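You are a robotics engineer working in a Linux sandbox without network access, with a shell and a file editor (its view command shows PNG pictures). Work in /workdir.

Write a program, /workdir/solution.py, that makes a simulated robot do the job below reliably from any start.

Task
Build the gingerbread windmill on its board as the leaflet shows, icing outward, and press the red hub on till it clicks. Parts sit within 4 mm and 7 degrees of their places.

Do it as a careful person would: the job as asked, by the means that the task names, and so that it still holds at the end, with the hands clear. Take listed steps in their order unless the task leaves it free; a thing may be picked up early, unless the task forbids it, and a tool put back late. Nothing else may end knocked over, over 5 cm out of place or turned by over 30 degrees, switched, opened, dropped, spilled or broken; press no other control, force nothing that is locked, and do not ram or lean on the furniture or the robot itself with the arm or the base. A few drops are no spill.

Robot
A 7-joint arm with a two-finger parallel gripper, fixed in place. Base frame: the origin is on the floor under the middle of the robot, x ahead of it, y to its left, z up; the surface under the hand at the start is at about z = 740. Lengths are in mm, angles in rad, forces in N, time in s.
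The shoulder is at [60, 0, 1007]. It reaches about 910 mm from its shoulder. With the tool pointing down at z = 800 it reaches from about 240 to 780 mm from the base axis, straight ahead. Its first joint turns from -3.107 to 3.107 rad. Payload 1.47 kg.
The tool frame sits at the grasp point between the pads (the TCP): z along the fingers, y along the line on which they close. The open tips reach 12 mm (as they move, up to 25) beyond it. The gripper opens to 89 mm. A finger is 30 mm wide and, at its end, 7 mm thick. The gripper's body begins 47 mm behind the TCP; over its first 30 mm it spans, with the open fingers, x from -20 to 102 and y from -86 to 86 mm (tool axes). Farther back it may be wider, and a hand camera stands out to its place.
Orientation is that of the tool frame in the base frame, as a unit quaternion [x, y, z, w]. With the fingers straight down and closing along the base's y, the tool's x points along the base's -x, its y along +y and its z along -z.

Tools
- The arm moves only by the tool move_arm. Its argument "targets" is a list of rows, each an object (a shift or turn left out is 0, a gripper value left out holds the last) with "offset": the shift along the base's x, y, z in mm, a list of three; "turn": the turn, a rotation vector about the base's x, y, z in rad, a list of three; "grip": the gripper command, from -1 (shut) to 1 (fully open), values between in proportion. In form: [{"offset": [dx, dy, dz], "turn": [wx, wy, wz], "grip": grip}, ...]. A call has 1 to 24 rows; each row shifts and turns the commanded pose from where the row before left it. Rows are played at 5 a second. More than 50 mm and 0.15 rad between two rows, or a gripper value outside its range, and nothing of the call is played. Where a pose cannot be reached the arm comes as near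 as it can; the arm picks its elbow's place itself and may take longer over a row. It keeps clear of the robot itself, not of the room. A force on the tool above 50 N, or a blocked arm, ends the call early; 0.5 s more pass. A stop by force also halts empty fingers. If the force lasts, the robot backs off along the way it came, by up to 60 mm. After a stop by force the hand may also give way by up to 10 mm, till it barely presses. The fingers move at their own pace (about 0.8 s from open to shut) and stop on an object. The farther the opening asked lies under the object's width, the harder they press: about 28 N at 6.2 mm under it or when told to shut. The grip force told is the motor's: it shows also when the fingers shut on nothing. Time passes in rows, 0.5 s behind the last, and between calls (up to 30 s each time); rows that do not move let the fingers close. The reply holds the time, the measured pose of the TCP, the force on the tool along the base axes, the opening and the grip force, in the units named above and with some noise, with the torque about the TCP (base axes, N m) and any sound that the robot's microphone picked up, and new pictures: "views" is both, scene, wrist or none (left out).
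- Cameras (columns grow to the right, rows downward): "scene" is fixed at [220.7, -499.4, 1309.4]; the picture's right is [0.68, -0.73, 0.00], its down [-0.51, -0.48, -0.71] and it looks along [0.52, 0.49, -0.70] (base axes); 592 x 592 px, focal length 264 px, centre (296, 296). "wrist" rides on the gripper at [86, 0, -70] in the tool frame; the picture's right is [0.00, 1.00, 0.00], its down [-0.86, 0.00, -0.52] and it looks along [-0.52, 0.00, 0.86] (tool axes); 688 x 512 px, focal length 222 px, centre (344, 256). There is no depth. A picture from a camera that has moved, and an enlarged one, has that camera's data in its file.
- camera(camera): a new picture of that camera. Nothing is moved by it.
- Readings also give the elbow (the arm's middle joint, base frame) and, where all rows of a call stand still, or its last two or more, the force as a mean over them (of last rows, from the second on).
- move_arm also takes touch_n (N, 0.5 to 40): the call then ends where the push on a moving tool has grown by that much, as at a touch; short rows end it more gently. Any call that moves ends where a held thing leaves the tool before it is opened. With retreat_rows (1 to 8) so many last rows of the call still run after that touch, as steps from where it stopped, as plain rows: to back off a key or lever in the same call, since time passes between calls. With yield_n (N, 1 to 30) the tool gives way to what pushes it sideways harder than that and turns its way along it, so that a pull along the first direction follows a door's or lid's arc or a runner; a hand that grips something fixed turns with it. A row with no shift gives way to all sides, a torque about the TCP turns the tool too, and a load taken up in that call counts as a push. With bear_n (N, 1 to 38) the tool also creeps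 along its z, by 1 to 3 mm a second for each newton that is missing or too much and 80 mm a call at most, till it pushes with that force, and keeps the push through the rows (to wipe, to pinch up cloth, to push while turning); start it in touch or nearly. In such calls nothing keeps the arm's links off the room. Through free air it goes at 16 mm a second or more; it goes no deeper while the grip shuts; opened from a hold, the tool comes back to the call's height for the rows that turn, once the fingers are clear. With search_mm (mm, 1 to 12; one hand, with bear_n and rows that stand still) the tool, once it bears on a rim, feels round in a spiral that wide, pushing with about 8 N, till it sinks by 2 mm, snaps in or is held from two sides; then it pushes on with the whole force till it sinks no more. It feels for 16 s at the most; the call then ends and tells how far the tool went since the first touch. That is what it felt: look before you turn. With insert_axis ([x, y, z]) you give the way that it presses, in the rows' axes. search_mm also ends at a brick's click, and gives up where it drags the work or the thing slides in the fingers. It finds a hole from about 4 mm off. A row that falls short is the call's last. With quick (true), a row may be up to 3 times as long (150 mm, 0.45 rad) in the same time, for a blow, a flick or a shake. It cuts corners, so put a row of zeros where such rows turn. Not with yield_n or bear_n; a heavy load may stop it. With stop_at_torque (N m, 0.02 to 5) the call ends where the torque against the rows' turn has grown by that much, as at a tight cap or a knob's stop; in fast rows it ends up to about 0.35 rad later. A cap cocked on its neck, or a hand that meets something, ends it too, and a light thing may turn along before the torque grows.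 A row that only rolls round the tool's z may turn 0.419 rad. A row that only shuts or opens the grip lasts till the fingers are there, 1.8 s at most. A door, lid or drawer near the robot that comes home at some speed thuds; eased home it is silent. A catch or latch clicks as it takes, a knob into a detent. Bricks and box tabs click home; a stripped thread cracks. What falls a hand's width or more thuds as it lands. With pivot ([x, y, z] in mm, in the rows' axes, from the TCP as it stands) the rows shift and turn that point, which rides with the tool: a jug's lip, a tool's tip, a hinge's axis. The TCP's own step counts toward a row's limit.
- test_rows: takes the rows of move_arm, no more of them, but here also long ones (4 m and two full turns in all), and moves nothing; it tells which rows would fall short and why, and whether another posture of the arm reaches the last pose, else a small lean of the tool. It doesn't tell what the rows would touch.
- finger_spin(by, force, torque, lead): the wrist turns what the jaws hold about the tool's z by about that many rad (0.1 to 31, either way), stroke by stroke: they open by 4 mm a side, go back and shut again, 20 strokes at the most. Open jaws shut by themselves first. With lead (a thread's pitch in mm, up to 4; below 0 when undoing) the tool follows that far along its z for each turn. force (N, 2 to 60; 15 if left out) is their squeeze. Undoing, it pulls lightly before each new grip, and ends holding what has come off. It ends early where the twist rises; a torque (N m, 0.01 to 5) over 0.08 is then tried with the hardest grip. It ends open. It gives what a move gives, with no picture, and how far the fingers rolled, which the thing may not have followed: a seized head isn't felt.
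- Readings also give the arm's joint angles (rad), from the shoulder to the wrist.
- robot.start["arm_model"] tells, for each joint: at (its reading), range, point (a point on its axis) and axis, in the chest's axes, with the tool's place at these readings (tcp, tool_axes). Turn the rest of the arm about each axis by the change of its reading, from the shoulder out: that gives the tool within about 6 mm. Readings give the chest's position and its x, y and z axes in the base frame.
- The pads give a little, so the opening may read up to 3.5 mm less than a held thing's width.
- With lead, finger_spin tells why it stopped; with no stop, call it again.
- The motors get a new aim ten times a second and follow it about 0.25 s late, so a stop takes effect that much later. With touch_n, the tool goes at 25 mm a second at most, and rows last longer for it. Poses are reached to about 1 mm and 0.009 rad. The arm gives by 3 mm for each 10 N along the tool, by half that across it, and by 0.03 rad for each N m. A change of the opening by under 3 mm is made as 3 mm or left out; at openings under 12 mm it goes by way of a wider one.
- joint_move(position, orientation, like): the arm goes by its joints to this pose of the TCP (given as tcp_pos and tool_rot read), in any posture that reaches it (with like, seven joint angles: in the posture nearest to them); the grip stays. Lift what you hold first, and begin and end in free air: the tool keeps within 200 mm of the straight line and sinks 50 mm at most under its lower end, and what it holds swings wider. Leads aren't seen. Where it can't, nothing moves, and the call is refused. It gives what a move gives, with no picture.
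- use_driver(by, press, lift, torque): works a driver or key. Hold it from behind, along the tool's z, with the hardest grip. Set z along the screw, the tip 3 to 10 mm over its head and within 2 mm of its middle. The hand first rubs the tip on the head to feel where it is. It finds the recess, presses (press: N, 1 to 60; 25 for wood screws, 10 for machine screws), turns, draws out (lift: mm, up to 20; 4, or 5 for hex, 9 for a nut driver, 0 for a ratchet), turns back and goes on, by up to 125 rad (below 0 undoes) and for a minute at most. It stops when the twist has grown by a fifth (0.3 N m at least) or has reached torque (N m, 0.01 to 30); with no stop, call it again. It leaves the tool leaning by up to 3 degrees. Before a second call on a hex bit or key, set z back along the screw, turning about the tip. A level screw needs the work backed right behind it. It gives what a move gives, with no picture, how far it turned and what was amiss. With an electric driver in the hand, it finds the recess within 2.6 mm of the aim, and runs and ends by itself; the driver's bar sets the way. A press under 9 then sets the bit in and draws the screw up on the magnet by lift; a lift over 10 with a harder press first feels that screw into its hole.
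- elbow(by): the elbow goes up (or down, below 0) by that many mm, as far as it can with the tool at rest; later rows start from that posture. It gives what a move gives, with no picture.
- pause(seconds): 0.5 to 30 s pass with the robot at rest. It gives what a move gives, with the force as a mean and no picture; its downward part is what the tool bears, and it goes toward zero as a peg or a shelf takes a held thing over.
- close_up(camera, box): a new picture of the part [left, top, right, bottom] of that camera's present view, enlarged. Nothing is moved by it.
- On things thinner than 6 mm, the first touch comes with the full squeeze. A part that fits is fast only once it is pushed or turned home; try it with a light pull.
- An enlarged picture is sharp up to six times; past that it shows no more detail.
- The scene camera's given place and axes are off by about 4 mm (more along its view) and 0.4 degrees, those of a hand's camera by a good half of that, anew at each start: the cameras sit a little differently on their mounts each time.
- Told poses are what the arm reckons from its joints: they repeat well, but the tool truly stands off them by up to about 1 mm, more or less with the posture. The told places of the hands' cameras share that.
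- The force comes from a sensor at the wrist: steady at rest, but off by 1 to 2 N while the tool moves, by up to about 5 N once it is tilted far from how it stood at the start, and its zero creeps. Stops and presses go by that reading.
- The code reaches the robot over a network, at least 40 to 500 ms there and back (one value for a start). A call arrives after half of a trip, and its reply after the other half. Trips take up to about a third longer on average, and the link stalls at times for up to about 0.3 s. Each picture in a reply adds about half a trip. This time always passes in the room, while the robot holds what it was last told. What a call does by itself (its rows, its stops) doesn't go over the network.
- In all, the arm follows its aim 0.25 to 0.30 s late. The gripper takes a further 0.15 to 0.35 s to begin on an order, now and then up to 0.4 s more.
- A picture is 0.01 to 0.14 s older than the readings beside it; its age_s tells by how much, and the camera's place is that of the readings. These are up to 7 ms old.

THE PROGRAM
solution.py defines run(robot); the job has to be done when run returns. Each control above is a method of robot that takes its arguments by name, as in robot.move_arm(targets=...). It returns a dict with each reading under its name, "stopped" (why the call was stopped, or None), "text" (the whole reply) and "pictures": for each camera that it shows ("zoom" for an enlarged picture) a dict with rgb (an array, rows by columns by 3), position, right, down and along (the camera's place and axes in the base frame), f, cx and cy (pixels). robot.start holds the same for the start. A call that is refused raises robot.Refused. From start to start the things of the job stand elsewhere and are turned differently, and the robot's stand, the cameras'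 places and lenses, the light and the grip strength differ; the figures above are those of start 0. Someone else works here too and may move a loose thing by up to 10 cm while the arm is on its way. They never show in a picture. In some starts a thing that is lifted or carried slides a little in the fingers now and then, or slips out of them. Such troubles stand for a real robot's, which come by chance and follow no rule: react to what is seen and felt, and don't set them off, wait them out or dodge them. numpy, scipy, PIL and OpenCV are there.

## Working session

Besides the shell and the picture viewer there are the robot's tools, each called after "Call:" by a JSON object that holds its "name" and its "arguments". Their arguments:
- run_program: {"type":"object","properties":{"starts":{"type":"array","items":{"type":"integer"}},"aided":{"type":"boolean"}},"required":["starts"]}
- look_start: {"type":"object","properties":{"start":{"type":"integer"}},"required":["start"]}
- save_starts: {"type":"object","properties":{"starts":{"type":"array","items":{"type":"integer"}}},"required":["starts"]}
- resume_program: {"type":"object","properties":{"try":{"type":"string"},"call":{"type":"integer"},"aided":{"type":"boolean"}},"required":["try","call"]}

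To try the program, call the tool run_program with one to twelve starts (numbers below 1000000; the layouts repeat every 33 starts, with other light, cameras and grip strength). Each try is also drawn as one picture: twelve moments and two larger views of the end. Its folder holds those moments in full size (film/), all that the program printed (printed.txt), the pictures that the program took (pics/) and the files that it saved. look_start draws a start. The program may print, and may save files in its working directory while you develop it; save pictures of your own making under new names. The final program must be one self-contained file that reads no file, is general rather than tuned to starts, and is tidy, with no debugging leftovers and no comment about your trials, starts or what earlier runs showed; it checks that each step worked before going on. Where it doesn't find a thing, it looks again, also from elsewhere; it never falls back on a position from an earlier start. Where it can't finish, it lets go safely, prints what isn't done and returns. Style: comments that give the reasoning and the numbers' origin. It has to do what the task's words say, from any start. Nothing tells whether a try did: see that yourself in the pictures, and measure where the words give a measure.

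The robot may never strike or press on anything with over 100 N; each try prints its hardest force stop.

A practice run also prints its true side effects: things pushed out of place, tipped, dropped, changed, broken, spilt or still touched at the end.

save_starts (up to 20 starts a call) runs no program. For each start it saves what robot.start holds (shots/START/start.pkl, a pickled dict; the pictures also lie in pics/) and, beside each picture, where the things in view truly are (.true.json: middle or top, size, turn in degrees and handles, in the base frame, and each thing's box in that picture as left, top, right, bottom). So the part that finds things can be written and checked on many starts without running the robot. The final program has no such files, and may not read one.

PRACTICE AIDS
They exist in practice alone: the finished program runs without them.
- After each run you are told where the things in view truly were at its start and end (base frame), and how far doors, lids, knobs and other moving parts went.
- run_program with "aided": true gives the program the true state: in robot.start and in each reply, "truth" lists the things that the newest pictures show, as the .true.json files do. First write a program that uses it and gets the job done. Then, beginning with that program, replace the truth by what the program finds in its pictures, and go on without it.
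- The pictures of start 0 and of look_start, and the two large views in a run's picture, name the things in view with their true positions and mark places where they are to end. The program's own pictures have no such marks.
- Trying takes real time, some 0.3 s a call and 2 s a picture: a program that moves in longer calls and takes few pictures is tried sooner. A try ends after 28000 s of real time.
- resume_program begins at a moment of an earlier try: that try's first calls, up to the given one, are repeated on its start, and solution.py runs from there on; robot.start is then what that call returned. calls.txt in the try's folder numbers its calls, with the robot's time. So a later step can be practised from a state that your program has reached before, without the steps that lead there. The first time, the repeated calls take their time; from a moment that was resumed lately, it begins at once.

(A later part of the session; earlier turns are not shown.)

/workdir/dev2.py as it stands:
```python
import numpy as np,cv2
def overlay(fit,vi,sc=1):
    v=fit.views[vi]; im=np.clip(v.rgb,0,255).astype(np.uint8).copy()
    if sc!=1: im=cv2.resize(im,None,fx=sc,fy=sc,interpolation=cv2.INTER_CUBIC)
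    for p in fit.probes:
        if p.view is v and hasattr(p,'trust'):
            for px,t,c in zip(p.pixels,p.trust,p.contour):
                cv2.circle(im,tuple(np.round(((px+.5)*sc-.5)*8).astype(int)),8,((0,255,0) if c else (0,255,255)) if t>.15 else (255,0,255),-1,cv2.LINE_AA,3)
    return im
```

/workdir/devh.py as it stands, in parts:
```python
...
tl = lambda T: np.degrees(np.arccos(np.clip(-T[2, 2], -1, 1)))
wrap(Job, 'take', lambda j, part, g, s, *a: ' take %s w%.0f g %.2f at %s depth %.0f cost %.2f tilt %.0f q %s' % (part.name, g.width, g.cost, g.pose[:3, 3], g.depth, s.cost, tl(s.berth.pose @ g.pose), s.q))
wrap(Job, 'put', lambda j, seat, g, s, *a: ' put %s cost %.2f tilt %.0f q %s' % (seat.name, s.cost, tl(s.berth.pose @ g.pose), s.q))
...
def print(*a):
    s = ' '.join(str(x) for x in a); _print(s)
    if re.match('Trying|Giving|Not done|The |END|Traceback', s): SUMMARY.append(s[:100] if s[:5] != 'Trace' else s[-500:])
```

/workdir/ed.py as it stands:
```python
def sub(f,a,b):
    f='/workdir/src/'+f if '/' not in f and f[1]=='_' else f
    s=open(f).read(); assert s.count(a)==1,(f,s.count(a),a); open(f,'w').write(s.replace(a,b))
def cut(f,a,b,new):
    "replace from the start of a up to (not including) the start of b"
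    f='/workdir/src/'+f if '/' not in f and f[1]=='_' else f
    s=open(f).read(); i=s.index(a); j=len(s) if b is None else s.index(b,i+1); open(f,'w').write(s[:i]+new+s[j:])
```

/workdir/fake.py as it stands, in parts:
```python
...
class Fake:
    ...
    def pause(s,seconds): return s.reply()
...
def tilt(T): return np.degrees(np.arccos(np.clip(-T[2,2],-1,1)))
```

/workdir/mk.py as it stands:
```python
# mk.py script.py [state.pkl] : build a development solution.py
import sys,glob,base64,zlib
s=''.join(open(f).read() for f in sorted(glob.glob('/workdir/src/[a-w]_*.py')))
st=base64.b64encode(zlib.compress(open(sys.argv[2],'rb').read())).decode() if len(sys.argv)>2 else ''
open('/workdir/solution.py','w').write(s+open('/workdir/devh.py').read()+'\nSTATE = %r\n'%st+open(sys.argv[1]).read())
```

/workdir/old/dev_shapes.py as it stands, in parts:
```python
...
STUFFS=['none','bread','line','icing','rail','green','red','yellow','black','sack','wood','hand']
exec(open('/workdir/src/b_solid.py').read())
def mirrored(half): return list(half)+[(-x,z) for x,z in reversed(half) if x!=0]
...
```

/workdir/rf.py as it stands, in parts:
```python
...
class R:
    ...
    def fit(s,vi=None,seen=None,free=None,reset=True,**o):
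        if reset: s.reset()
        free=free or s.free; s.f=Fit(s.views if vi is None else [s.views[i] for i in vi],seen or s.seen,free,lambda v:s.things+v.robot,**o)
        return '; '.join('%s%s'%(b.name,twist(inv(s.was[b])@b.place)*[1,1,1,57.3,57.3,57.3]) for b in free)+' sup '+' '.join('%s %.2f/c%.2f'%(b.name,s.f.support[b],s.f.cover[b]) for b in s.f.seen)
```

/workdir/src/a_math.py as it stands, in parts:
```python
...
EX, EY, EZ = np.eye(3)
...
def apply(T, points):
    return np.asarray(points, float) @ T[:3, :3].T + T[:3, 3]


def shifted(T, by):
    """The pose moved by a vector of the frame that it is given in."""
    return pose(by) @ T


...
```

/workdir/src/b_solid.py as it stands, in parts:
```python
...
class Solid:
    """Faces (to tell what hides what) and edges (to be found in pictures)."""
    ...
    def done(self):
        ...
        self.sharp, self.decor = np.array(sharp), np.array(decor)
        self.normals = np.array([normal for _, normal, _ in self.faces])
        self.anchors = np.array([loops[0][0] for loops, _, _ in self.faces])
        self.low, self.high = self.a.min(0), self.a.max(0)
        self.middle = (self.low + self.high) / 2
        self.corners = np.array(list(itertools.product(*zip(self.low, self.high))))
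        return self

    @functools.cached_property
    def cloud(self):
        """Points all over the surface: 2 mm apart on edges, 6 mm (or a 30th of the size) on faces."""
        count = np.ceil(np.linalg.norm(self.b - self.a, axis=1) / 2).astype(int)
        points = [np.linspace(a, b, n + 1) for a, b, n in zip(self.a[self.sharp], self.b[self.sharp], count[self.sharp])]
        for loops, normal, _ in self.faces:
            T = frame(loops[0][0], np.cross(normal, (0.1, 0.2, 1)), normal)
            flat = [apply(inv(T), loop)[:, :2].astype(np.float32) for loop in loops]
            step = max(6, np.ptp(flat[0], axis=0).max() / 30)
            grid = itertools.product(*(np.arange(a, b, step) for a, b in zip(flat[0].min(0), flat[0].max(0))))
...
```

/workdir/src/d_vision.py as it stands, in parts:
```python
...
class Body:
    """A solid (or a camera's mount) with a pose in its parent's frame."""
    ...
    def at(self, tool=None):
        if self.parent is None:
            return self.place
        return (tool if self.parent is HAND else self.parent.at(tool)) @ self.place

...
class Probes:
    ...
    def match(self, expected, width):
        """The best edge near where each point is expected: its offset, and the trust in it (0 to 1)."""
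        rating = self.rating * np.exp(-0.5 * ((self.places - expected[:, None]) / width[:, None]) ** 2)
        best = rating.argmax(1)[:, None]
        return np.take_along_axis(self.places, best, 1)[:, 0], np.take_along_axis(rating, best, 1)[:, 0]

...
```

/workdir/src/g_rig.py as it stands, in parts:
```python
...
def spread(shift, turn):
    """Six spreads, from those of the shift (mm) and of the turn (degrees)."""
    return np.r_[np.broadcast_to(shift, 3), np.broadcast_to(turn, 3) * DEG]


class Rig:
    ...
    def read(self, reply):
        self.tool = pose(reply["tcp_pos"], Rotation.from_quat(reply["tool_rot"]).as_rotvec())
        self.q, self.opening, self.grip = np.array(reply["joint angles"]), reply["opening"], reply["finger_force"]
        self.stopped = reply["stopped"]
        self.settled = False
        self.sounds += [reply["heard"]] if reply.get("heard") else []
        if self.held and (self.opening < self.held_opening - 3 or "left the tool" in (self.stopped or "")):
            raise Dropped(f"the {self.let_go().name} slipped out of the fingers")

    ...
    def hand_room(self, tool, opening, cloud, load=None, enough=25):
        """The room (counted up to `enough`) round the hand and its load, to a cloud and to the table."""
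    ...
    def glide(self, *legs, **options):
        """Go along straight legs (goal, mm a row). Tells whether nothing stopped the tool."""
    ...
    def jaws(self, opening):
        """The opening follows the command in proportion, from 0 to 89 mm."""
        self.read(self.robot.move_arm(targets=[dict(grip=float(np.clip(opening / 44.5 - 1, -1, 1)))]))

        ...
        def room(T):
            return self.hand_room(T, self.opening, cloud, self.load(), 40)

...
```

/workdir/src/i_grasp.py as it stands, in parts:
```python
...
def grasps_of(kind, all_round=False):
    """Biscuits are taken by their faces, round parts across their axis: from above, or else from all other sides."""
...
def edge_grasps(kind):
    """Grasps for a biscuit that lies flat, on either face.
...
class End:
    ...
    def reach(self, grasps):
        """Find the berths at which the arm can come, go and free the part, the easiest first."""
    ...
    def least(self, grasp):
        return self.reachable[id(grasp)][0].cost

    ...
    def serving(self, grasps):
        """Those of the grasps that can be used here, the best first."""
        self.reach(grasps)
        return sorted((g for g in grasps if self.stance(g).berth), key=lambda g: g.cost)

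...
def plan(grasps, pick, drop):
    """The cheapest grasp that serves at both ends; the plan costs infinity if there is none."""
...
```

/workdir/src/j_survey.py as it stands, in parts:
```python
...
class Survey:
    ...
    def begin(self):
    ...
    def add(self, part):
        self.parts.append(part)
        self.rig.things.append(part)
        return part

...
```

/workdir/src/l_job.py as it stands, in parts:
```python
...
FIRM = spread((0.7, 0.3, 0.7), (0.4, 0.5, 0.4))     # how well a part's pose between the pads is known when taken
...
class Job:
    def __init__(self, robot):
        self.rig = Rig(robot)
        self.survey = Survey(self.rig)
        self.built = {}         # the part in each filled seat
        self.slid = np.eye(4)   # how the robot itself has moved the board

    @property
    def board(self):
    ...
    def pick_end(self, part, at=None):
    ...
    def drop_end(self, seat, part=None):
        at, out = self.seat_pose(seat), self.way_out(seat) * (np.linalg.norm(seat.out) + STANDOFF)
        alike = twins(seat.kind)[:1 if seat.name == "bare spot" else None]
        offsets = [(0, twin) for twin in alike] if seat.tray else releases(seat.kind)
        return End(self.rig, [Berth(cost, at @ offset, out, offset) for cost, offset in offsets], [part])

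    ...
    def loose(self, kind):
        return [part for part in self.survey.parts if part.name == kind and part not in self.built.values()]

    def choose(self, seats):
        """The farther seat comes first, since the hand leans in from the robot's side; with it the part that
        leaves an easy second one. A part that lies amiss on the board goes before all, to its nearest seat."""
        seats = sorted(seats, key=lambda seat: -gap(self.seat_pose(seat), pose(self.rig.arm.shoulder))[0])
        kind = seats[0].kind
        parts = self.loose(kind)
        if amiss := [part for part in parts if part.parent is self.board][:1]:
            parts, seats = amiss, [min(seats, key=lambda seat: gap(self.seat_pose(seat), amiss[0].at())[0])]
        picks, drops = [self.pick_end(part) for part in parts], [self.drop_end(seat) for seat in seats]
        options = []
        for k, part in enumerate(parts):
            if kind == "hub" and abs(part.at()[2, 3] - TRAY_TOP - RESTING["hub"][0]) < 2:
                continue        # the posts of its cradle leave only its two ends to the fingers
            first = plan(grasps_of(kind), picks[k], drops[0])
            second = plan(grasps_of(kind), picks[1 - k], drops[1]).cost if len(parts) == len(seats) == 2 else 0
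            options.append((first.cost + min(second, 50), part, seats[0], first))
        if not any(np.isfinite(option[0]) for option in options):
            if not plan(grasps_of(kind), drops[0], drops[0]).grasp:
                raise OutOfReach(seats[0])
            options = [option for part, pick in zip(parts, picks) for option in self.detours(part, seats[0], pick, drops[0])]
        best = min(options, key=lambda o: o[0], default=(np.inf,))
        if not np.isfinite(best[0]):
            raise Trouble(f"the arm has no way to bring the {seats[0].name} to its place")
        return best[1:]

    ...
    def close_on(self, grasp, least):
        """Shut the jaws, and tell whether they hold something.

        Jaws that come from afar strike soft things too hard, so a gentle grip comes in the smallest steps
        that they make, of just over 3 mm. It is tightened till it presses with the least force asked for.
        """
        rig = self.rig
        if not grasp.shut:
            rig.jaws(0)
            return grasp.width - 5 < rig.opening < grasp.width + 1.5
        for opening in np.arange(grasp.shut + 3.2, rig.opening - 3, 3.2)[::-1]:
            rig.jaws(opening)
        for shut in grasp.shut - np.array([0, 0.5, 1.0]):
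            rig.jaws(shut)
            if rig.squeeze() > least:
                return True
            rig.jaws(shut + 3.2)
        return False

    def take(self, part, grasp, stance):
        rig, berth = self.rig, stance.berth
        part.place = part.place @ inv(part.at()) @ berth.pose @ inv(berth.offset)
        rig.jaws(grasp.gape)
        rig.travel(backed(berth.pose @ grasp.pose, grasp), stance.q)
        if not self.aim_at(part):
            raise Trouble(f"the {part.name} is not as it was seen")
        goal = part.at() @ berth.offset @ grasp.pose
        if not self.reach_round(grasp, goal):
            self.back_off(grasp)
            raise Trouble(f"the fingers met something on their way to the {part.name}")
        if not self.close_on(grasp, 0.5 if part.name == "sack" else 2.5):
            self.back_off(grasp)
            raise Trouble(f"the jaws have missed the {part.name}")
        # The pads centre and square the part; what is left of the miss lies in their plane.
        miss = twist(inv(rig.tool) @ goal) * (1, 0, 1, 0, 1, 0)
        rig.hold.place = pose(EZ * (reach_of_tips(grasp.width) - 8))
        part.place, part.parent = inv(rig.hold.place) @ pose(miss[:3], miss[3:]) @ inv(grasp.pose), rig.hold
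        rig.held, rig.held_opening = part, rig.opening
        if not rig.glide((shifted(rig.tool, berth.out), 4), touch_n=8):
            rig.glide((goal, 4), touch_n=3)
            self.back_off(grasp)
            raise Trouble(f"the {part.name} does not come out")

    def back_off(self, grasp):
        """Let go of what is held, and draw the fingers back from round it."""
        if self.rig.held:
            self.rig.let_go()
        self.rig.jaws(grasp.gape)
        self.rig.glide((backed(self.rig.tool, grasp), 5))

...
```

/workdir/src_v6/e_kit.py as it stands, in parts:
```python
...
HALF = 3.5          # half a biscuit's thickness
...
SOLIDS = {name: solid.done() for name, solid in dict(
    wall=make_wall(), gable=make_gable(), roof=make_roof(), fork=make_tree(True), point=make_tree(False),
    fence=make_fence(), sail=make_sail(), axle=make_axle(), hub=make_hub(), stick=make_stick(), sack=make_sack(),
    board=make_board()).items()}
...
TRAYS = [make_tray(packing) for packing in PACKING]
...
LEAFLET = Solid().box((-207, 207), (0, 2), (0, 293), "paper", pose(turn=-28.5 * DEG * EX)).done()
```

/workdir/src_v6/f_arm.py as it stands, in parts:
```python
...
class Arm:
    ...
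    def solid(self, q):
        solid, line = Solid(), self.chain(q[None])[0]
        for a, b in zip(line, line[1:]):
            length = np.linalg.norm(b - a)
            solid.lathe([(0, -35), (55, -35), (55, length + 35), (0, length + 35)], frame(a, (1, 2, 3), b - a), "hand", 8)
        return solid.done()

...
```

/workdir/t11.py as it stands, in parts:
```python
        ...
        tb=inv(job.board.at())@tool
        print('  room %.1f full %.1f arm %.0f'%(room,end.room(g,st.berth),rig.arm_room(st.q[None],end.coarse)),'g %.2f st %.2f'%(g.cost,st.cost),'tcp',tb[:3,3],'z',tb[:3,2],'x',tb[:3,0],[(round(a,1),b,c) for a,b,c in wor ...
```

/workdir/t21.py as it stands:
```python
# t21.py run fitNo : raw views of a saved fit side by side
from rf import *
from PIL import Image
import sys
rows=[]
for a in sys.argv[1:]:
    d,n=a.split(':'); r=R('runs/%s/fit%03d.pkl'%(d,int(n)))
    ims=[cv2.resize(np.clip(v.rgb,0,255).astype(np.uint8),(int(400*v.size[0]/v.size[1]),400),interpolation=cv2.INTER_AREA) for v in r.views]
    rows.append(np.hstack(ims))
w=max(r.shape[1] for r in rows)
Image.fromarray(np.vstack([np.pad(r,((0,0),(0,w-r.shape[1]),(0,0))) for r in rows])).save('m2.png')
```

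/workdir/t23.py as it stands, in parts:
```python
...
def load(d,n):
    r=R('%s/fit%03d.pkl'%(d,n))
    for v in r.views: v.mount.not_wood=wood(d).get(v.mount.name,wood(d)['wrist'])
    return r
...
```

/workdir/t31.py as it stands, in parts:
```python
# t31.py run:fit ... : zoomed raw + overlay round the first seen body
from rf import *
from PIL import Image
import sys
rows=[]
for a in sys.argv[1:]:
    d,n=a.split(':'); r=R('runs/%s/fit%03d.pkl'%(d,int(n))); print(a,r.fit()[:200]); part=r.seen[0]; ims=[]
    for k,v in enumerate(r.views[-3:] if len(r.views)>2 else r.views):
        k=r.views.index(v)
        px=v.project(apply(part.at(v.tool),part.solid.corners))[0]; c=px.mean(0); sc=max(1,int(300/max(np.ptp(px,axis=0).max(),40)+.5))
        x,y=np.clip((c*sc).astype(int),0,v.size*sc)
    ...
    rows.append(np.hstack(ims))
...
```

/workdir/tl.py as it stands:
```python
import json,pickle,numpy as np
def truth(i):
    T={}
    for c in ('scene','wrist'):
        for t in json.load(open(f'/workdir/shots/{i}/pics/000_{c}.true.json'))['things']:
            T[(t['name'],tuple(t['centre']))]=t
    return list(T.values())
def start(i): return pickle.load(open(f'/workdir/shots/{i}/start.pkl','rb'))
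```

```bash
cd /workdir && python3 - <<'E'
from ed import *
sub('src/b_solid.py','''    @functools.cached_property
    def cloud(self):''','''    def thinned(self, scale):
        """A copy of a biscuit that is squeezed along its y."""
        copy, by = Solid(), np.array([1, scale, 1])
        copy.faces = [([loop * by for loop in loops], normal, stuff) for loops, normal, stuff in self.faces]
        copy.edges = [(a * by, b * by, *rest) for a, b, *rest in self.edges]
        return copy.done()

    @functools.cached_property
    def cloud(self):''')
E
cat > t32.py <<'E'
from rf import *
import re,sys
for d in sys.argv[1:]:
    L=open('runs/%s/printed.txt'%d).read().split('\n')
    for i,l in enumerate(L):
        if (m:=re.match(r'   left .* open (\S+)',l)) and float(m[1])<9:
            n=next(int(x.split()[0][3:]) for x in L[i::-1] if x.startswith('  fit') and ' board 0' in x.split('|')[1] and not x.split('|')[1].startswith(' sup board'))
            r=R('runs/%s/fit%03d.pkl'%(d,n)); p=r.seen[0]; so=p.solid; out=[]
            hold=r.by['hold']
            for t in (7,6.6,6.2,5.8,5.4,5.0):
                p.solid=so.thinned(t/7); r.fit(vi=[0],seen=[p],free={hold:FIRM})
                P=[q for q in r.f.probes]; 
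                out.append('%.2f'%(sum((q.span*q.contour)@q.trust for q in P)/(1e-6+sum(q.span@q.contour for q in P))))
            print(d,p.name,m[1],' '.join(out))
E
python3 t32.py 043_start54 042_start49
```

```text
043_start54 wall 6.1 0.28 0.42 0.63 0.74 0.62 0.44
043_start54 wall 6.1 0.28 0.49 0.71 0.73 0.66 0.40
043_start54 gable 5.1 0.50 0.44 0.44 0.57 0.67 0.67
043_start54 gable 5.5 0.32 0.43 0.57 0.68 0.65 0.49
043_start54 sail 5.1 0.37 0.37 0.38 0.57 0.70 0.68
043_start54 roof 6.1 0.27 0.47 0.66 0.69 0.57 0.37
043_start54 roof 5.5 0.36 0.36 0.42 0.66 0.84 0.60
043_start54 fork 5.5 0.23 0.40 0.57 0.69 0.56 0.39
043_start54 fork 5.1 0.54 0.42 0.22 0.18 0.10 0.12
042_start49 wall 5.9 0.36 0.38 0.56 0.68 0.63 0.45
042_start49 wall 6.8 0.52 0.64 0.63 0.51 0.37 0.23
042_start49 gable 5.9 0.32 0.47 0.61 0.67 0.63 0.45
042_start49 gable 5.9 0.28 0.45 0.65 0.78 0.74 0.65
042_start49 sail 6.5 0.63 0.69 0.68 0.46 0.26 0.17
042_start49 roof 6.5 0.39 0.62 0.79 0.74 0.49 0.26
042_start49 roof 6.5 0.48 0.70 0.74 0.60 0.37 0.19
042_start49 fork 5.6 0.33 0.50 0.65 0.65 0.55 0.31
042_start49 fork 5.6 0.29 0.43 0.58 0.67 0.63 0.48
042_start49 point 6.5 0.64 0.59 0.50 0.37 0.25 0.18
042_start49 point 6.5 0.61 0.64 0.59 0.48 0.35 0.25
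042_start49 fence 5.9 0.43 0.33 0.52 0.68 0.62 0.47
042_start49 fence 5.6 0.38 0.41 0.49 0.59 0.62 0.54
```

```bash
cd /workdir; python3 t21.py 043_start57:17
```

```text
(no output)
```

View /workdir/m2.png

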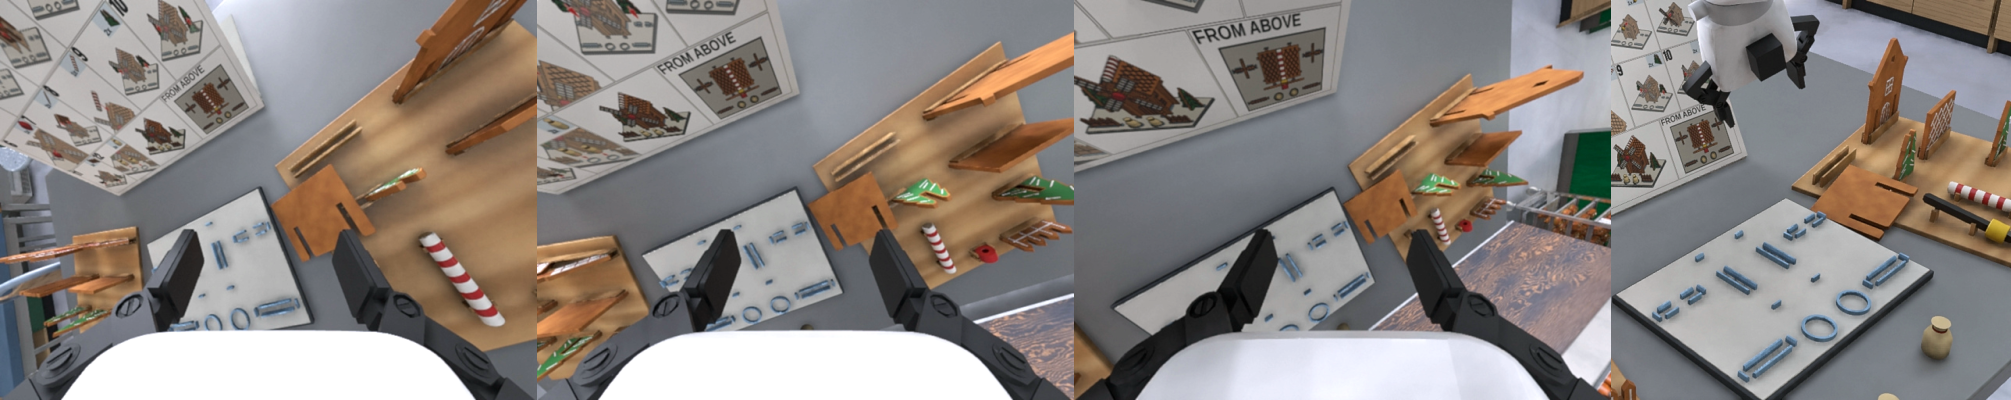

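```bash
cd /workdir && cat fake.py lib.py | head -70; cat s7.py mk2.py
```

```text
# kinematic stand-in for offline checks of planning and travel
from lib import *
import sys,traceback
class Refused(Exception): pass
class Fake:
    Refused=Refused
    def __init__(s,i):
        s.start=start(i); s.arm=Arm(s.start); s.arm.low[:]=np.array(s.start['arm_model']['range'])[:,0]; s.arm.high[:]=np.array(s.start['arm_model']['range'])[:,1]; s.arm.low[3]=.42
        s.q=np.array(s.start['joint angles']); s.T=s.arm.forward(s.q[None])[0][0]; s.open=89; s.width=0; s.n=0; s.job=None
    def reply(s):
        s.n+=1
        return dict(tcp_pos=s.T[:3,3].tolist(),tool_rot=Rotation.from_matrix(s.T[:3,:3]).as_quat().tolist(),opening=s.open,ft_force=[0,0,0],finger_force=9,torque=[0,0,0],stopped=None,text='',**{'joint angles':s.q.tolist()})
    def move_arm(s,targets,**o):
        for r in targets:
            T=s.T.copy(); T[:3,3]+=r.get('offset',0); T[:3,:3]=pose(turn=r.get('turn',(0,0,0)))[:3,:3]@T[:3,:3]
            q,ok=s.arm.follow(T[None],s.q[None].copy())
            if not ok[0]: print('    FALLS SHORT',q[0])
            s.q,s.T=q[0],T
            if 'grip' in r: s.open=max((r['grip']+1)*44.5,s.width-1)
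        return s.reply()
    def joint_move(s,position,orientation,like=None):
        s.T=pose(position,Rotation.from_quat(orientation).as_rotvec()); s.q=np.array(like); return s.reply()
    def pause(s,seconds): return s.reply()
def world(i):
    job=Job(Fake(i)); B,tr,sk=true_layout(i); sv=job.survey; job.rig.robot.job=job
    sv.board=Body('board',SOLIDS['board'],B); sv.trays=[Body('tray',TRAYS[k],tr[k]) for k in (0,1)]
    sv.parts=[Body(n,SOLIDS[n],rack_pose(PACKING[k],n),sv.trays[k]) for k in (0,1) for n in PACKING[k]]
    sv.parts+=[Body('sack',SOLIDS['sack'],pose((*q['centre'][:2],q['centre'][2]-19)) if q['tilt']<45 else frame(np.r_[q['centre'][:2],754.1]-19*level(q['yaw']*DEG+np.pi/2),EZ,level(q['yaw']*DEG+np.pi/2))) for q in sk]
    job.rig.things=[sv.board]+sv.trays+sv.parts
    L=pickle.load(open('/workdir/leaflets.pkl','rb')) if os.path.exists('/workdir/leaflets.pkl') else {}
    d=(B[:3,3]-job.rig.arm.shoulder)*(1,1,0); h=heading(d)
    job.leaflet=sv.leaflet=Body('leaflet',LEAFLET,L[i%33] if i%33 in L and i%33!=19 else pose(B[:3,3]+level(h)*230-6*EZ,EZ*(h-np.pi/2))); job.rig.things.append(sv.leaflet)
    return job
def tilt(T): return np.degrees(np.arccos(np.clip(-T[2,2],-1,1)))
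import glob,pickle,time,os
for _f in sorted(glob.glob('/workdir/src/[a-w]_*.py')): exec(compile(open(_f).read(),_f,'exec'))
np.set_printoptions(precision=2,suppress=True,linewidth=170)
from tl import truth,start
from vis import mont
def true_layout(i):
    T=truth(i); g=lambda n:[t for t in T if n in t['name']]
    b=g('windmill board')[0]; B=pose((*b['centre'][:2],754),EZ*b['yaw']*DEG)
    gs=sorted(g('gable'),key=lambda t:-heading(t['centre']))
    trays=[pose((*t['centre'][:2],748),EZ*t['yaw']*DEG)@pose((-PACKING[k]['gable'][0],-PACKING[k]['gable'][1],0)) for k,t in enumerate(gs)]
    return B,trays,g('sack')
NAMES = dict(wall='wall', gable='gable', roof='roof', fork='forked', point='pointed', fence='fence', sail='sail', axle='axle', hub='hub', stick='stick', sack='sack')
def tell_truth(job, part):
    if 'truth' not in DEV['start']: return
    c = apply(part.at(job.rig.tool), part.solid.middle); T = [t for t in DEV.get('truth', []) if NAMES[part.name] in t['name'] and 'board' not in t['name']]
    if T:
        t = min(T, key=lambda t: np.linalg.norm(t['centre'] - c)); print('   TRUE', t['centre'], t['size'], 'yaw', t['yaw'], 'tilt', t['tilt'], t['foot_top_z'], 'est', c.round())
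def script(job, whole):
    rig = job.rig
    _, kinds, drops = min(PLAN, key=lambda p: np.linalg.norm(np.subtract(p[0], DEV['start']['tcp_pos'])))
    rnd = np.random.default_rng(int(abs(rig.tool[0, 3]) * 10) + SEED); done = collections.Counter()
    pic = Rig.view
    def view(s, *a):
        if DEV.get('last') and DEV['last'].get('truth'): DEV['truth'] = DEV['last']['truth']
        return pic(s, *a)
    Rig.view = view
    loc = Survey.locate
    def loc2(s, p, *a):
        try: loc(s, p, *a)
        finally: tell_truth(job, p)
    Survey.locate = loc2
    put = Job.put
    def put2(j, seat, g, st):
        p = rig.held
        if (p.name in drops or 'all' in drops) and not done[p] and not (seat.tray and p.name == 'hub' and rnd.random() < .5):
            done[p] += 1; way = rnd.uniform(0, 260)
            goal = shifted(st.berth.pose, st.berth.out) @ g.pose; chain = rig.perches(rig.tool, rig.q, rig.cloud()[::3])
            n = min(int(way / 45), len(chain) - 1, 3); rig.follow(chain[1:n + 1])
            if way > 180:
                T = shifted(rig.tool, unit((goal - rig.tool)[:3, 3] * (1, 1, 0)) * rnd.uniform(20, 200))
                if rig.free([between(rig.tool, T, s) for s in (.3, .6, 1)], 10): rig.glide((T, 25))
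            print(' INJECT drop', p.name, apply(p.at(rig.tool), p.solid.middle).round()); w = rig.opening
            rig.robot.move_arm(targets=[dict(grip=(w + 12) / 44.5 - 1)] + [{}] * 4); rig.jaws(0)
            raise Dropped('the %s (still between the fingers?)' % rig.let_go().name)
        put(j, seat, g, st); tell_truth(job, p)
    Job.put = put2
    job.survey.begin()
    global STEPS
    ALL = STEPS
    for step in ALL:
        if step[0].kind in kinds or 'all' in kinds:
            STEPS = [step]
            try: job.build()
            except Trouble as e:
                print('Giving up:', e); job.withdraw()
            except Exception:
                print('\n'.join(l for l in traceback.format_exc().split('\n') if '~~' not in l and '^^' not in l)[-900:]); job.withdraw()
    job.withdraw()
# mk2.py "start:kinds[:dropkinds]" ... : build a dev solution that does only some steps, with injected drops
import sys,subprocess,pickle,os
from tl import start
P=[]
for a in sys.argv[1:]:
    if a.endswith('.pkl'): continue
    n,k,*d=a.split(':'); P.append((start(int(n))['tcp_pos'] if n!='*' else [0,0,0],k.split(','),(d[0] if d else k).split(',')))
open('s7_.py','w').write('PLAN = %r\nSEED = %d\n'%([(list(map(float,p)),k,d) for p,k,d in P],int(os.environ.get('SEED',0)))+open('s7.py').read())
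subprocess.run(['python3','mk.py','s7_.py']+[a for a in sys.argv[1:] if a.endswith('.pkl')])
```

```bash
cd /workdir && sed -n 1,55p src/f_arm.py
```

```text
# ------------------------------------------------------------- hand and arm

def reach_of_tips(opening):
    """How far the tips stand beyond the TCP: the fingers swing outward and back as they open."""
    return float(np.interp(opening, (20, 45, 70, 89), (25, 23.5, 18, 12)))


@functools.lru_cache(maxsize=None)
def hand_boxes(opening):
    """The hand as boxes (pose in the tool frame, half sizes): four for the tips, six links, then the body."""
    def box(x, y, z):
        low, high = np.sort([x, y, z], 1).T
        return pose((low + high) / 2), (high - low) / 2

    def link(a, b, half_width):
        a, b = np.r_[0, a], np.r_[0, b]
        return frame((a + b) / 2, EX, b - a), np.array([half_width, 7, np.linalg.norm(b - a) / 2 + 5])

    inner, tip = opening / 2, reach_of_tips(opening)
    boxes = [box((-15, 15), (side * inner, side * (inner + 7)), (tip - 38, tip)) for side in (1, -1)]
    boxes += [box((-8, 8), (side * inner, side * (inner + 13.5)), (tip - 40, tip - 8)) for side in (1, -1)]
    for side in (1, -1):
        knuckle = (side * (inner + 11), tip - 45)
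        boxes += [link(knuckle, (side * (inner + 40), tip - 68), 8), link(knuckle, (side * 14, -58), 14),
                  link((side * (inner + 40), tip - 68), (side * 40, -78), 8)]
    boxes += [box((-21, 27), (-51, 51), (-85, -47)), box((-25, 30), (-50, 50), (-120, -85)),
              box((-39, 39), (-26, 26), (-215, -100)), box((-28, 28), (-42, 42), (-215, -100)),
              box((-58, -20), (-16, 16), (-120, -78)), box((30, 80), (-10, 10), (-130, -90)),
              box((68, 108), (-24, 24), (-105, -61))]
    return np.array([T for T, _ in boxes]), np.array([half for _, half in boxes])


@functools.lru_cache(maxsize=None)
def hand_solid(opening, whole):
    """The hand as it hides things; its own camera sees no more than the fingers and the body's front."""
    solid = Solid()
    for T, half in list(zip(*hand_boxes(opening)))[:None if whole else 11]:
        solid.box(*np.c_[-half, half], "hand", T)
    return solid.done()


def box_distance(places, halves, points):
    """The least distance from any of the points to any of the boxes; below 0 inside."""
    if len(points) == 0:
        return np.inf
    beyond = np.abs((points - places[:, None, :3, 3]) @ places[:, :3, :3]) - halves[:, None]
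    return float(np.min(np.linalg.norm(np.maximum(beyond, 0), axis=-1) + np.minimum(beyond.max(-1), 0)))


def clearance(solid, place, points):
    """The same for the box round a solid."""
    return box_distance((place @ pose(solid.middle))[None], (solid.high - solid.low)[None] / 2, points)
```

```bash
cd /workdir && cat > off.py <<'E'
# offline job from a saved state: J(run, n)
from fake import *
def J(d,n):
    S=pickle.load(open('runs/%s/state_%d.pkl'%(d,n),'rb')); F=Fake(int(d.split('start')[1])%33); job=Job(F); F.job=job; rig=job.rig; sv=job.survey
    so=dict(SOLIDS,tray0=TRAYS[0],tray1=TRAYS[1],leaflet=LEAFLET)
    T=rig.things=[Body(n,so[k],p) for n,k,p,_ in S['things']]
    for b,(_,_,_,par) in zip(T,S['things']): b.parent=None if par is None else T[par]
    sv.board=T[S['board']]; sv.trays,sv.parts,job.built=[T[i] for i in S['trays']],[T[i] for i in S['parts']],{k:T[i] for k,i in S['built'].items()}
    sv.astray={T[i] for i in S.get('astray',[])}
    return job
def blockers(job,part,tool,opening):
    return sorted((round(job.rig.hand_room(tool,opening,apply(t.at(),t.solid.cloud),enough=6),1),t.name) for t in job.rig.things if t is not part)[:2]
E
cat > t33.py <<'E'
from off import *
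job=J('043_start57',100); part=job.loose('wall')[0]; job.survey.astray.add(part); rig=job.rig
print(part.at()); pick=job.pick_end(part)
for name,G in (('edge',edge_grasps('wall')),('face',grasps_of('wall')),('round',grasps_of('wall',True))):
    pick.reach(G); ok=[g for g in G if np.isfinite(pick.least(g))]; print(name,len(G),len(ok),len(pick.serving(G)))
    if name=='edge':
        for g in ok: T=part.at()@g.pose; print('  tilt %.0f'%tilt(T),'cost %.2f'%pick.least(g),blockers(job,part,T,g.gape),'room %.1f'%pick.room(g,pick.berths[0]))
E
python3 t33.py
```

```text
[[   0.17   -0.03   -0.99  591.19]
 [  -0.97    0.2    -0.17 -262.96]
 [   0.2     0.98    0.    752.86]
 [   0.      0.      0.      1.  ]]
edge 24 14 0
  tilt 32 cost 0.47 [(-4.8, 'fork'), (-0.6, 'tray')] room -4.8
  tilt 32 cost 0.42 [(-5.5, 'fork'), (0.8, 'tray')] room -5.5
  tilt 46 cost 0.44 [(-9.7, 'tray'), (-6.2, 'axle')] room -9.7
  tilt 46 cost 0.44 [(-4.6, 'fork'), (-0.2, 'tray')] room -4.6
  tilt 61 cost 0.49 [(np.float64(-33.8), 'axle'), (np.float64(-33.8), 'board')] room -33.8
  tilt 32 cost 0.47 [(-4.8, 'fork'), (-0.6, 'tray')] room -4.8
  tilt 32 cost 0.02 [(-5.5, 'fork'), (0.8, 'tray')] room -5.5
  tilt 46 cost 1.17 [(-5.3, 'fork'), (-0.4, 'tray')] room -5.3
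  tilt 46 cost 0.02 [(-4.6, 'fork'), (np.float64(-3.1), 'axle')] room -4.6
  tilt 61 cost 2.44 [(-5.5, 'fork'), (-0.8, 'axle')] room -5.5
  tilt 134 cost 2.89 [(np.float64(-189.7), 'axle'), (np.float64(-189.7), 'board')] room -189.7
  tilt 119 cost 2.96 [(np.float64(-150.5), 'axle'), (np.float64(-150.5), 'board')] room -150.5
  tilt 134 cost 0.35 [(np.float64(-189.7), 'axle'), (np.float64(-189.7), 'board')] room -189.7
  tilt 119 cost 0.31 [(np.float64(-154.8), 'axle'), (np.float64(-154.8), 'board')] room -154.8
face 800 725 0
round 314 82 0
```

```bash
cd /workdir && for d in runs/03[4-6]* runs/04[1-3]*; do grep -E -A12 "slipped out|no longer|INJECT" $d/printed.txt | grep -E "LOCATE|found at|TRUE|Giving" | grep -v sack | sed "s/^/$(basename $d) /" | tr -s ' ' | cut -c1-130; done | head -70
```

```text
034_start11 LOCATE wall near [472. 291. 969.] #67
034_start11 Giving up: a wall was not found
036_start35 found at [289. 296. 760.] y [ 0.52 -0.85 -0. ] z [-0. -0. 1.] None
036_start58 found at [116. 551. 762.] y [-0.14 0.79 0.6 ] z [-0.98 -0.19 0.03] tray
041_start0 LOCATE wall near [471. 495. 874.] #51
041_start0 LOCATE wall near [ 625. -292. 907.] #107
041_start0 found at [ 570. -281. 787.] y [ 0.69 -0.22 0.68] z [-0.65 0.2 0.73] tray
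041_start0 TRUE [571.0, -282.0, 787.0] [110.0, 7.0, 100.0] yaw -108.0 tilt 44 [748.0, 825.0] est [ 570. -281. 787.]
041_start0 LOCATE gable near [501. 361. 973.] #164
041_start0 found at [501. 347. 801.] y [1. 0.01 0. ] z [ 0.01 -1. 0.05] tray
041_start0 TRUE [501.0, 363.0, 823.0] [133.0, 7.0, 150.0] yaw -90.0 tilt 0 [748.0, 898.0] est [501. 347. 801.]
041_start0 LOCATE gable near [ 509. -347. 984.] #193
041_start0 found at [ 703. -109. 793.] y [ 0.83 0.06 -0.56] z [-0.39 -0.65 -0.65] None
041_start0 TRUE [704.0, -109.0, 793.0] [133.0, 7.0, 150.0] yaw 119.0 tilt 130 [708.0, 877.0] est [ 703. -109. 793.]
041_start0 Giving up: the gable sits too badly in the fingers to be set down
041_start3 LOCATE fork near [141. 618. 950.] #73
041_start3 found at [147. 612. 783.] y [-0.73 -0.68 0. ] z [0. 0. 1.] tray
041_start3 TRUE [146.0, 612.0, 784.0] [60.0, 7.0, 72.0] yaw -47.0 tilt 0 [748.0, 820.0] est [147. 612. 783.]
041_start3 LOCATE fork near [542. 257. 949.] #129
041_start3 found at [146. 787. 772.] y [-0.7 -0.7 0.15] z [ 0.71 -0.71 -0.01] tray
041_start3 TRUE [470.0, 482.0, 790.0] [60.0, 7.0, 72.0] yaw 37.0 tilt 0 [754.0, 826.0] est [146. 787. 772.]
041_start3 Giving up: the arm has no way to bring the right fork to its place
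041_start3 LOCATE fence near [549. 14. 845.] #189
041_start3 found at [548. 14. 769.] y [-0.8 -0.6 0.05] z [0.04 0.03 1. ] tray
041_start3 TRUE [549.0, 15.0, 769.0] [66.0, 7.0, 43.0] yaw -53.0 tilt 0 [748.0, 791.0] est [548. 14. 769.]
041_start3 LOCATE fence near [152. 534. 801.] #214
041_start3 found at [152. 534. 768.] y [ 0.71 0.7 -0.02] z [0.01 0.01 1. ] tray
041_start3 TRUE [152.0, 534.0, 769.0] [66.0, 7.0, 43.0] yaw -46.0 tilt 0 [748.0, 791.0] est [152. 534. 768.]
041_start3 Giving up: the arm has no way to bring the right fork to its place
042_start48 LOCATE roof near [ 589. -373. 860.] #325
042_start48 found at [ 588. -371. 784.] y [1. 0.03 0. ] z [-0. -0. 1.] tray
042_start48 found at [517. -79. 773.] y [-0.11 0.99 0.01] z [-0.02 -0.02 1. ] board
042_start51 found at [355. 348. 766.] y [ 1. 0.08 -0. ] z [ 0. -0. 1.] tray
042_start51 found at [414. -48. 773.] y [-0.06 1. 0. ] z [ 0.01 -0. 1. ] board
043_start52 LOCATE fork near [ 528. -289. 934.] #421
043_start52 found at [ 529. -278. 790.] y [-1. 0.04 -0. ] z [-0. 0. 1.] board
043_start56 LOCATE roof near [ 554. -475. 861.] #351
043_start56 found at [ 549. -492. 784.] y [ 0.96 -0.29 0. ] z [-0. -0. 1.] tray
043_start57 LOCATE wall near [ 593. -210. 895.] #51
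043_start57 found at [ 542. -272. 752.] y [-0.03 0.2 0.98] z [-0.99 -0.17 0. ] tray
043_start57 Giving up: the arm has no way to bring the left wall to its place
043_start59 LOCATE fork near [ 568. -119. 1053.] #411
043_start59 found at [602. -24. 790.] y [-0.99 -0.12 0. ] z [0. 0. 1.] board
043_start59 found at [363. 16. 758.] y [-0.07 1. 0.01] z [-0. -0.01 1. ] None
```

```bash
cd /workdir && cat > t32.py <<'E'
from rf import *
import re,sys
for d in sys.argv[1:]:
    L=open('runs/%s/printed.txt'%d).read().split('\n')
    for i,l in enumerate(L):
        if (m:=re.match(r'   left .* open (\S+)',l)) and float(m[1])<9:
            n=next(int(x.split()[0][3:]) for x in L[i:] if x.startswith('  fit'))
            r=R('runs/%s/fit%03d.pkl'%(d,n)); p=r.seen[0]; so=p.solid; out=[]
            for t in (7,6.6,6.2,5.8,5.4,5.0):
                p.solid=so.thinned(t/7); r.fit(vi=[0],seen=[p],free={p:spread(1,1)})
                P=[q for q in r.f.probes]; 
                out.append('%.2f'%(sum((q.span*q.contour)@q.trust for q in P)/(1e-6+sum(q.span@q.contour for q in P))))
            print(d,p.name,m[1],' '.join(out))
E
python3 t32.py 043_start54 042_start49 | head -18
```

```text
043_start54 wall 6.1 0.37 0.58 0.77 0.79 0.61 0.37
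043_start54 wall 6.1 0.44 0.63 0.74 0.68 0.51 0.30
043_start54 gable 5.1 0.40 0.36 0.43 0.57 0.67 0.67
043_start54 gable 5.5 0.30 0.45 0.59 0.65 0.59 0.41
043_start54 sail 5.1 0.34 0.41 0.48 0.54 0.56 0.56
043_start54 roof 6.1 0.23 0.27 0.31 0.33 0.33 0.33
043_start54 roof 5.5 0.72 0.72 0.72 0.74 0.74 0.72
043_start54 fork 5.5 0.46 0.62 0.67 0.56 0.35 0.18
043_start54 fork 5.1 0.24 0.49 0.64 0.69 0.54 0.33
042_start49 wall 5.9 0.35 0.53 0.69 0.74 0.64 0.44
042_start49 wall 6.8 0.68 0.80 0.75 0.53 0.31 0.26
042_start49 gable 5.9 0.46 0.51 0.48 0.40 0.31 0.29
042_start49 gable 5.9 0.32 0.52 0.67 0.72 0.62 0.43
042_start49 sail 6.5 0.43 0.45 0.48 0.52 0.51 0.47
042_start49 roof 6.5 0.35 0.41 0.41 0.36 0.33 0.32
042_start49 roof 6.5 0.69 0.70 0.69 0.66 0.64 0.63
042_start49 fork 5.6 0.44 0.67 0.75 0.64 0.48 0.34
042_start49 fork 5.6 0.34 0.58 0.75 0.74 0.60 0.48
```

```bash
cd /workdir && cat > s8.py <<'E'
def script(job, whole):
    rig = job.rig; job.survey.begin()
    for kind, seq in (('wall', [6.6]), ('roof', [6.2]), ('fork', [9.4, 6.2]), ('point', [5.8]), ('gable', [5.4]), ('fence', [0])):
        part = job.loose(kind)[0]; pick = job.pick_end(part); way = plan(grasps_of(kind), pick, pick); g = way.grasp
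        def close_on(grasp, least):
            for o in seq: rig.jaws(o)
            a = (rig.opening, rig.grip); rig.read(rig.robot.pause(seconds=2)); _print('CLOSE', kind, seq, a, (rig.opening, rig.grip)); return True
        job.close_on = close_on
        try:
            job.take(part, g, way.pick); _print('   lifted', rig.opening, rig.grip)
            rig.glide((shifted(rig.tool, -30 * EZ), 4), touch_n=3); _print('   back', rig.opening, rig.grip)
        except Trouble as e: _print('   trouble', e)
        job.back_off(g)
E
python3 mk.py s8.py
```

```text
(no output)
```

Call:
{"name": "run_program", "arguments": {"starts": [54,59]}}

```text
start 54: the program ran to its end; ended at 234 s after 121 calls; force stops 0; side effects: none; picture: runs/044_start54/film.png
truly, at the start (base frame, mm): iced windmill board middle [443.0, -12.0, 750.0], turned -95.0 degrees; gingerbread wall middle [470.0, 395.0, 798.0], turned -90.0 degrees; gingerbread gable middle [555.0, 408.0, 823.0], turned -90.0 degrees; gingerbread roof middle [470.0, 245.0, 785.0], turned -90.0 degrees; forked gingerbread tree middle [385.0, 420.0, 784.0], turned -90.0 degrees; pointed gingerbread tree middle [385.0, 320.0, 794.0], turned -90.0 degrees; gingerbread fence middle [385.0, 220.0, 769.0], turned -90.0 degrees; marzipan sack middle [664.0, 373.0, 759.0], turned 99.0 degrees; gingerbread wall middle [559.0, -324.0, 798.0], turned -99.0 degrees; gingerbread gable middle [535.0, -477.0, 823.0], turned -99.0 degrees; gingerbread roof middle [451.0, -465.0, 785.0], turned -99.0 degrees; forked gingerbread tree middle [474.0, -316.0, 784.0], turned -99.0 degrees; pointed gingerbread tree middle [364.0, -471.0, 794.0], turned -99.0 degrees; gingerbread fence middle [286.0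, -449.0, 769.0], turned -99.0 degrees; marzipan sack middle [256.0, 425.0, 759.0], turned -119.0 degrees; gingerbread sail cross middle [555.0, 242.0, 822.0], turned -90.0 degrees
truly, at the end (base frame, mm): iced windmill board middle [443.0, -12.0, 750.0], turned -95.0 degrees; gingerbread wall middle [470.0, 395.0, 798.0], turned -90.0 degrees; gingerbread gable middle [555.0, 409.0, 823.0], turned -90.0 degrees; gingerbread roof middle [470.0, 245.0, 785.0], turned -90.0 degrees; forked gingerbread tree middle [385.0, 420.0, 784.0], turned -90.0 degrees; pointed gingerbread tree middle [385.0, 320.0, 794.0], turned -90.0 degrees; gingerbread fence middle [384.0, 219.0, 769.0], turned -90.0 degrees; marzipan sack middle [664.0, 373.0, 759.0], turned 99.0 degrees; gingerbread wall middle [559.0, -324.0, 798.0], turned -99.0 degrees; gingerbread gable middle [535.0, -477.0, 823.0], turned -99.0 degrees; gingerbread roof middle [451.0, -465.0, 785.0], turned -99.0 degrees; marzipan sack middle [256.0, 425.0, 759.0], turned -119.0 degrees; gingerbread sail cross middle [555.0, 242.0, 822.0], turned -90.0 degrees; liquorice axle middle [364.0, -259.0, 766.0], turned -99.0 degrees; striped ridge stick middle [356.0, -328.0, 760.0], turned -99.0 degrees; biscuit drying board middle [427.0, 322.0, 752.0], turned -90.0 degrees

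start 59: the program ran to its end; ended at 272 s after 122 calls; force stops 0; side effects: none; picture: runs/044_start59/film.png
truly, at the start (base frame, mm): iced windmill board middle [543.0, -108.0, 750.0], turned 92.0 degrees; gingerbread wall middle [487.0, 340.0, 798.0], turned -78.0 degrees; gingerbread gable middle [567.0, 370.0, 823.0], turned -78.0 degrees; gingerbread roof middle [517.0, 193.0, 785.0], turned -78.0 degrees; forked gingerbread tree middle [398.0, 347.0, 784.0], turned -78.0 degrees; pointed gingerbread tree middle [419.0, 249.0, 794.0], turned -78.0 degrees; gingerbread fence middle [439.0, 151.0, 769.0], turned -78.0 degrees; marzipan sack middle [363.0, 16.0, 759.0], turned -135.0 degrees; gingerbread wall middle [533.0, -361.0, 798.0], turned -87.0 degrees; gingerbread gable middle [542.0, -516.0, 823.0], turned -87.0 degrees; gingerbread roof middle [457.0, -521.0, 785.0], turned -87.0 degrees; forked gingerbread tree middle [449.0, -371.0, 784.0], turned -87.0 degrees; pointed gingerbread tree middle [373.0, -545.0, 794.0], turned -87.0 degrees; gingerbread fence middle [293.0, -540.0, 769.0], turned -87.0 degrees; marzipan sack middle [391.0, 169.0, 767.0], turned -59.0 degrees; gingerbread sail cross middle [601.0, 207.0, 822.0], turned -78.0 degrees
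truly, at the end (base frame, mm): iced windmill board middle [543.0, -108.0, 750.0], turned 92.0 degrees; gingerbread wall middle [487.0, 340.0, 798.0], turned -78.0 degrees; gingerbread gable middle [567.0, 370.0, 823.0], turned -79.0 degrees; gingerbread roof middle [517.0, 193.0, 785.0], turned -79.0 degrees; forked gingerbread tree middle [398.0, 348.0, 784.0], turned -79.0 degrees; pointed gingerbread tree middle [419.0, 249.0, 794.0], turned -78.0 degrees; gingerbread fence middle [439.0, 151.0, 769.0], turned -79.0 degrees; marzipan sack middle [363.0, 16.0, 759.0], turned -135.0 degrees; gingerbread gable middle [542.0, -516.0, 823.0], turned -87.0 degrees; marzipan sack middle [391.0, 169.0, 767.0], turned -59.0 degrees; gingerbread sail cross middle [601.0, 207.0, 822.0], turned -78.0 degrees; liquorice axle middle [329.0, -337.0, 766.0], turned -87.0 degrees; striped ridge stick middle [335.0, -407.0, 760.0], turned -87.0 degrees; biscuit drying board middle [460.0, 259.0, 752.0], turned -78.0 degrees
```

```bash
cd /workdir && grep -h -E "CLOSE|lifted|back|trouble" runs/044_start54/printed.txt runs/044_start59/printed.txt
```

```text
CLOSE wall [6.6] (6.8, 2.7) (6.8, 2.6)
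   lifted 6.8 2.4
   back 6.8 2.6
CLOSE roof [6.2] (6.8, 2.8) (6.8, 2.2)
   lifted 6.8 2.7
   back 6.8 3.1
CLOSE fork [9.4, 6.2] (6.8, 4.0) (6.8, 3.5)
   lifted 6.8 4.1
   back 6.8 4.1
CLOSE point [5.8] (6.8, 2.9) (6.8, 2.4)
   lifted 6.8 2.9
   back 6.8 2.7
CLOSE gable [5.4] (6.8, 3.2) (6.8, 3.3)
   lifted 6.8 3.3
   back 6.8 3.1
CLOSE fence [0] (6.5, 27.9) (6.1, 27.2)
   lifted 6.1 27.4
   back 6.1 27.1
CLOSE wall [6.6] (7.2, 1.9) (7.2, 2.6)
   lifted 6.8 1.8
   back 6.8 2.5
CLOSE roof [6.2] (7.2, 2.5) (6.8, 2.9)
   lifted 6.8 2.8
   back 7.2 3.0
CLOSE fork [9.4, 6.2] (6.8, 4.8) (6.8, 4.1)
   lifted 6.8 3.9
   back 6.8 5.2
CLOSE point [5.8] (6.8, 2.4) (6.8, 3.0)
   lifted 6.8 2.4
   back 6.8 2.6
CLOSE gable [5.4] (6.8, 3.3) (6.8, 3.7)
   lifted 6.8 3.4
   back 6.8 3.5
CLOSE fence [0] (6.8, 27.7) (6.5, 27.2)
   lifted 6.5 27.9
   back 6.5 27.8
```

```bash
cd /workdir
python3 - <<'E'
from ed import *
sub('src/l_job.py','''        if not grasp.shut:
            rig.jaws(0)
''','''        if not grasp.shut:
            # The full grip (28 N) would dent a biscuit by up to 2 mm; 4.5 mm under its thickness gives half of that.
            rig.jaws(2.5 if grasp.width == 2 * HALF else 0)
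''')
sub('src/l_job.py','''            return grasp.width - 5 < rig.opening < grasp.width + 1.5
''','''            return grasp.width - 3.5 < rig.opening < grasp.width + 1.5
''')
sub('src/l_job.py','''        # The pads centre and square the part;''','''        if grasp.width == 2 * HALF:     # the pictures show even a slight dent, and would take it for distance
            part.solid = SOLIDS[part.name].thinned(min(rig.opening / grasp.width, 0.97))
        # The pads centre and square the part;''')
sub('src/l_job.py','''        rig.held, rig.held_opening = part, rig.opening
''','''        rig.held, rig.held_opening, self.taken = part, rig.opening, rig.hold.place
''')
sub('src/l_job.py','''        self.slid = np.eye(4)   # how the robot itself has moved the board
''','''        self.slid = np.eye(4)   # how the robot itself has moved the board
        self.taken = None       # where the hold was when the part in the fingers was taken
''')
sub('src/g_rig.py','self.opening < self.held_opening - 3 or','self.opening < self.held_opening - 2.5 or')
sub('src/l_job.py','''        picks, drops = [self.pick_end(part) for part in parts], [self.drop_end(seat) for seat in seats]
''','''        picks, drops = [self.pick_end(part) for part in parts], [self.drop_end(seat, *amiss) for seat in seats]
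''')
E
grep -n "def cast_about" -A30 src/l_job.py; grep -n "solid_key" devh.py | head -3
```

```text
255:    def cast_about(self, views, part, mover, expected, fit, bold):
256-        """Try poses farther off, which have to explain clearly more of the contour than the fit at hand.
257-
258-        The icing repeats every 11 to 13 mm, so a held part is tried at every 8 mm that it may have slid down.
259-        Seen only edge-on, a part fits anywhere along the line of sight; such a pose is a reason to look
260-        again, and is believed only if `bold`.
261-        """
262-        rig, near, best = self.rig, mover.place, mover.place
263-        doubt, guesses = spread(4, 5), [(0, 0)]
264-        if part is rig.held:
265-            doubt, guesses = SLID, [(slid, 0) for slid in (0, 8, 16, 24)] + [(0, a) for a in (20, -20, 45, -45, 70, -70)]
266-        down = unit(-mover.at(rig.tool)[2, :3] * (1, 0, 1) + 1e-3 * EZ)
267-        for slid, swung in guesses:
268-            if (slid and fit.support[part] > 0.85) or (swung and fit.support[part] > 0.55):
269-                break
270-            mover.place = expected @ pose(down * slid, EY * swung * DEG)
271-            for _ in range(2):
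272-                wide = rig.fit(views, [part], {mover: doubt})
273-            if wide.merit(part) > fit.merit(part) + 5 + 0.02 * fit.length[part]:
274-                fit, best = wide, mover.place
275-        found, sure = fit.support[part] > 0.45, bold or fit.spread[mover][:3].max() < 0.8
276-        mover.place = (best if sure else near) if found else expected
277-        return found and (sure or gap(near, best)[0] < 2)
278-
279-    def present(self, seat):
280-        """Hold the part up over its seat, turned so that the scene camera sees much of it, and fit it there."""
281-        rig, part = self.rig, self.rig.held
282-        over = shifted(rig.tool, self.seat_pose(seat)[:3, 3] - part.at(rig.tool)[:3, 3])
283-        tools = np.array([shifted(over, EZ * lift + rig.inward(over) * near) @ pose(turn=over[2, :3] * turn * DEG)
284-                          for lift, near in ((70, 0), (130, 0), (200, 0), (130, 100), (200, 200))
285-                          for turn in (0, 30, -30, 60, -60, 90, -90)])
51:def solid_key(s):
58:    pickle.dump(dict(bodies=[(b.name, solid_key(b.solid), b.place, ix(b.parent)) for b in B], things=[ix(b) for b in rig.things], seen=[ix(b) for b in seen], free={ix(b): s for b, s in free.items()},
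66:                things=[(b.name, solid_key(b.solid), b.place, ix(b.parent)) for b in rig.things], board=ix(sv.board),
```

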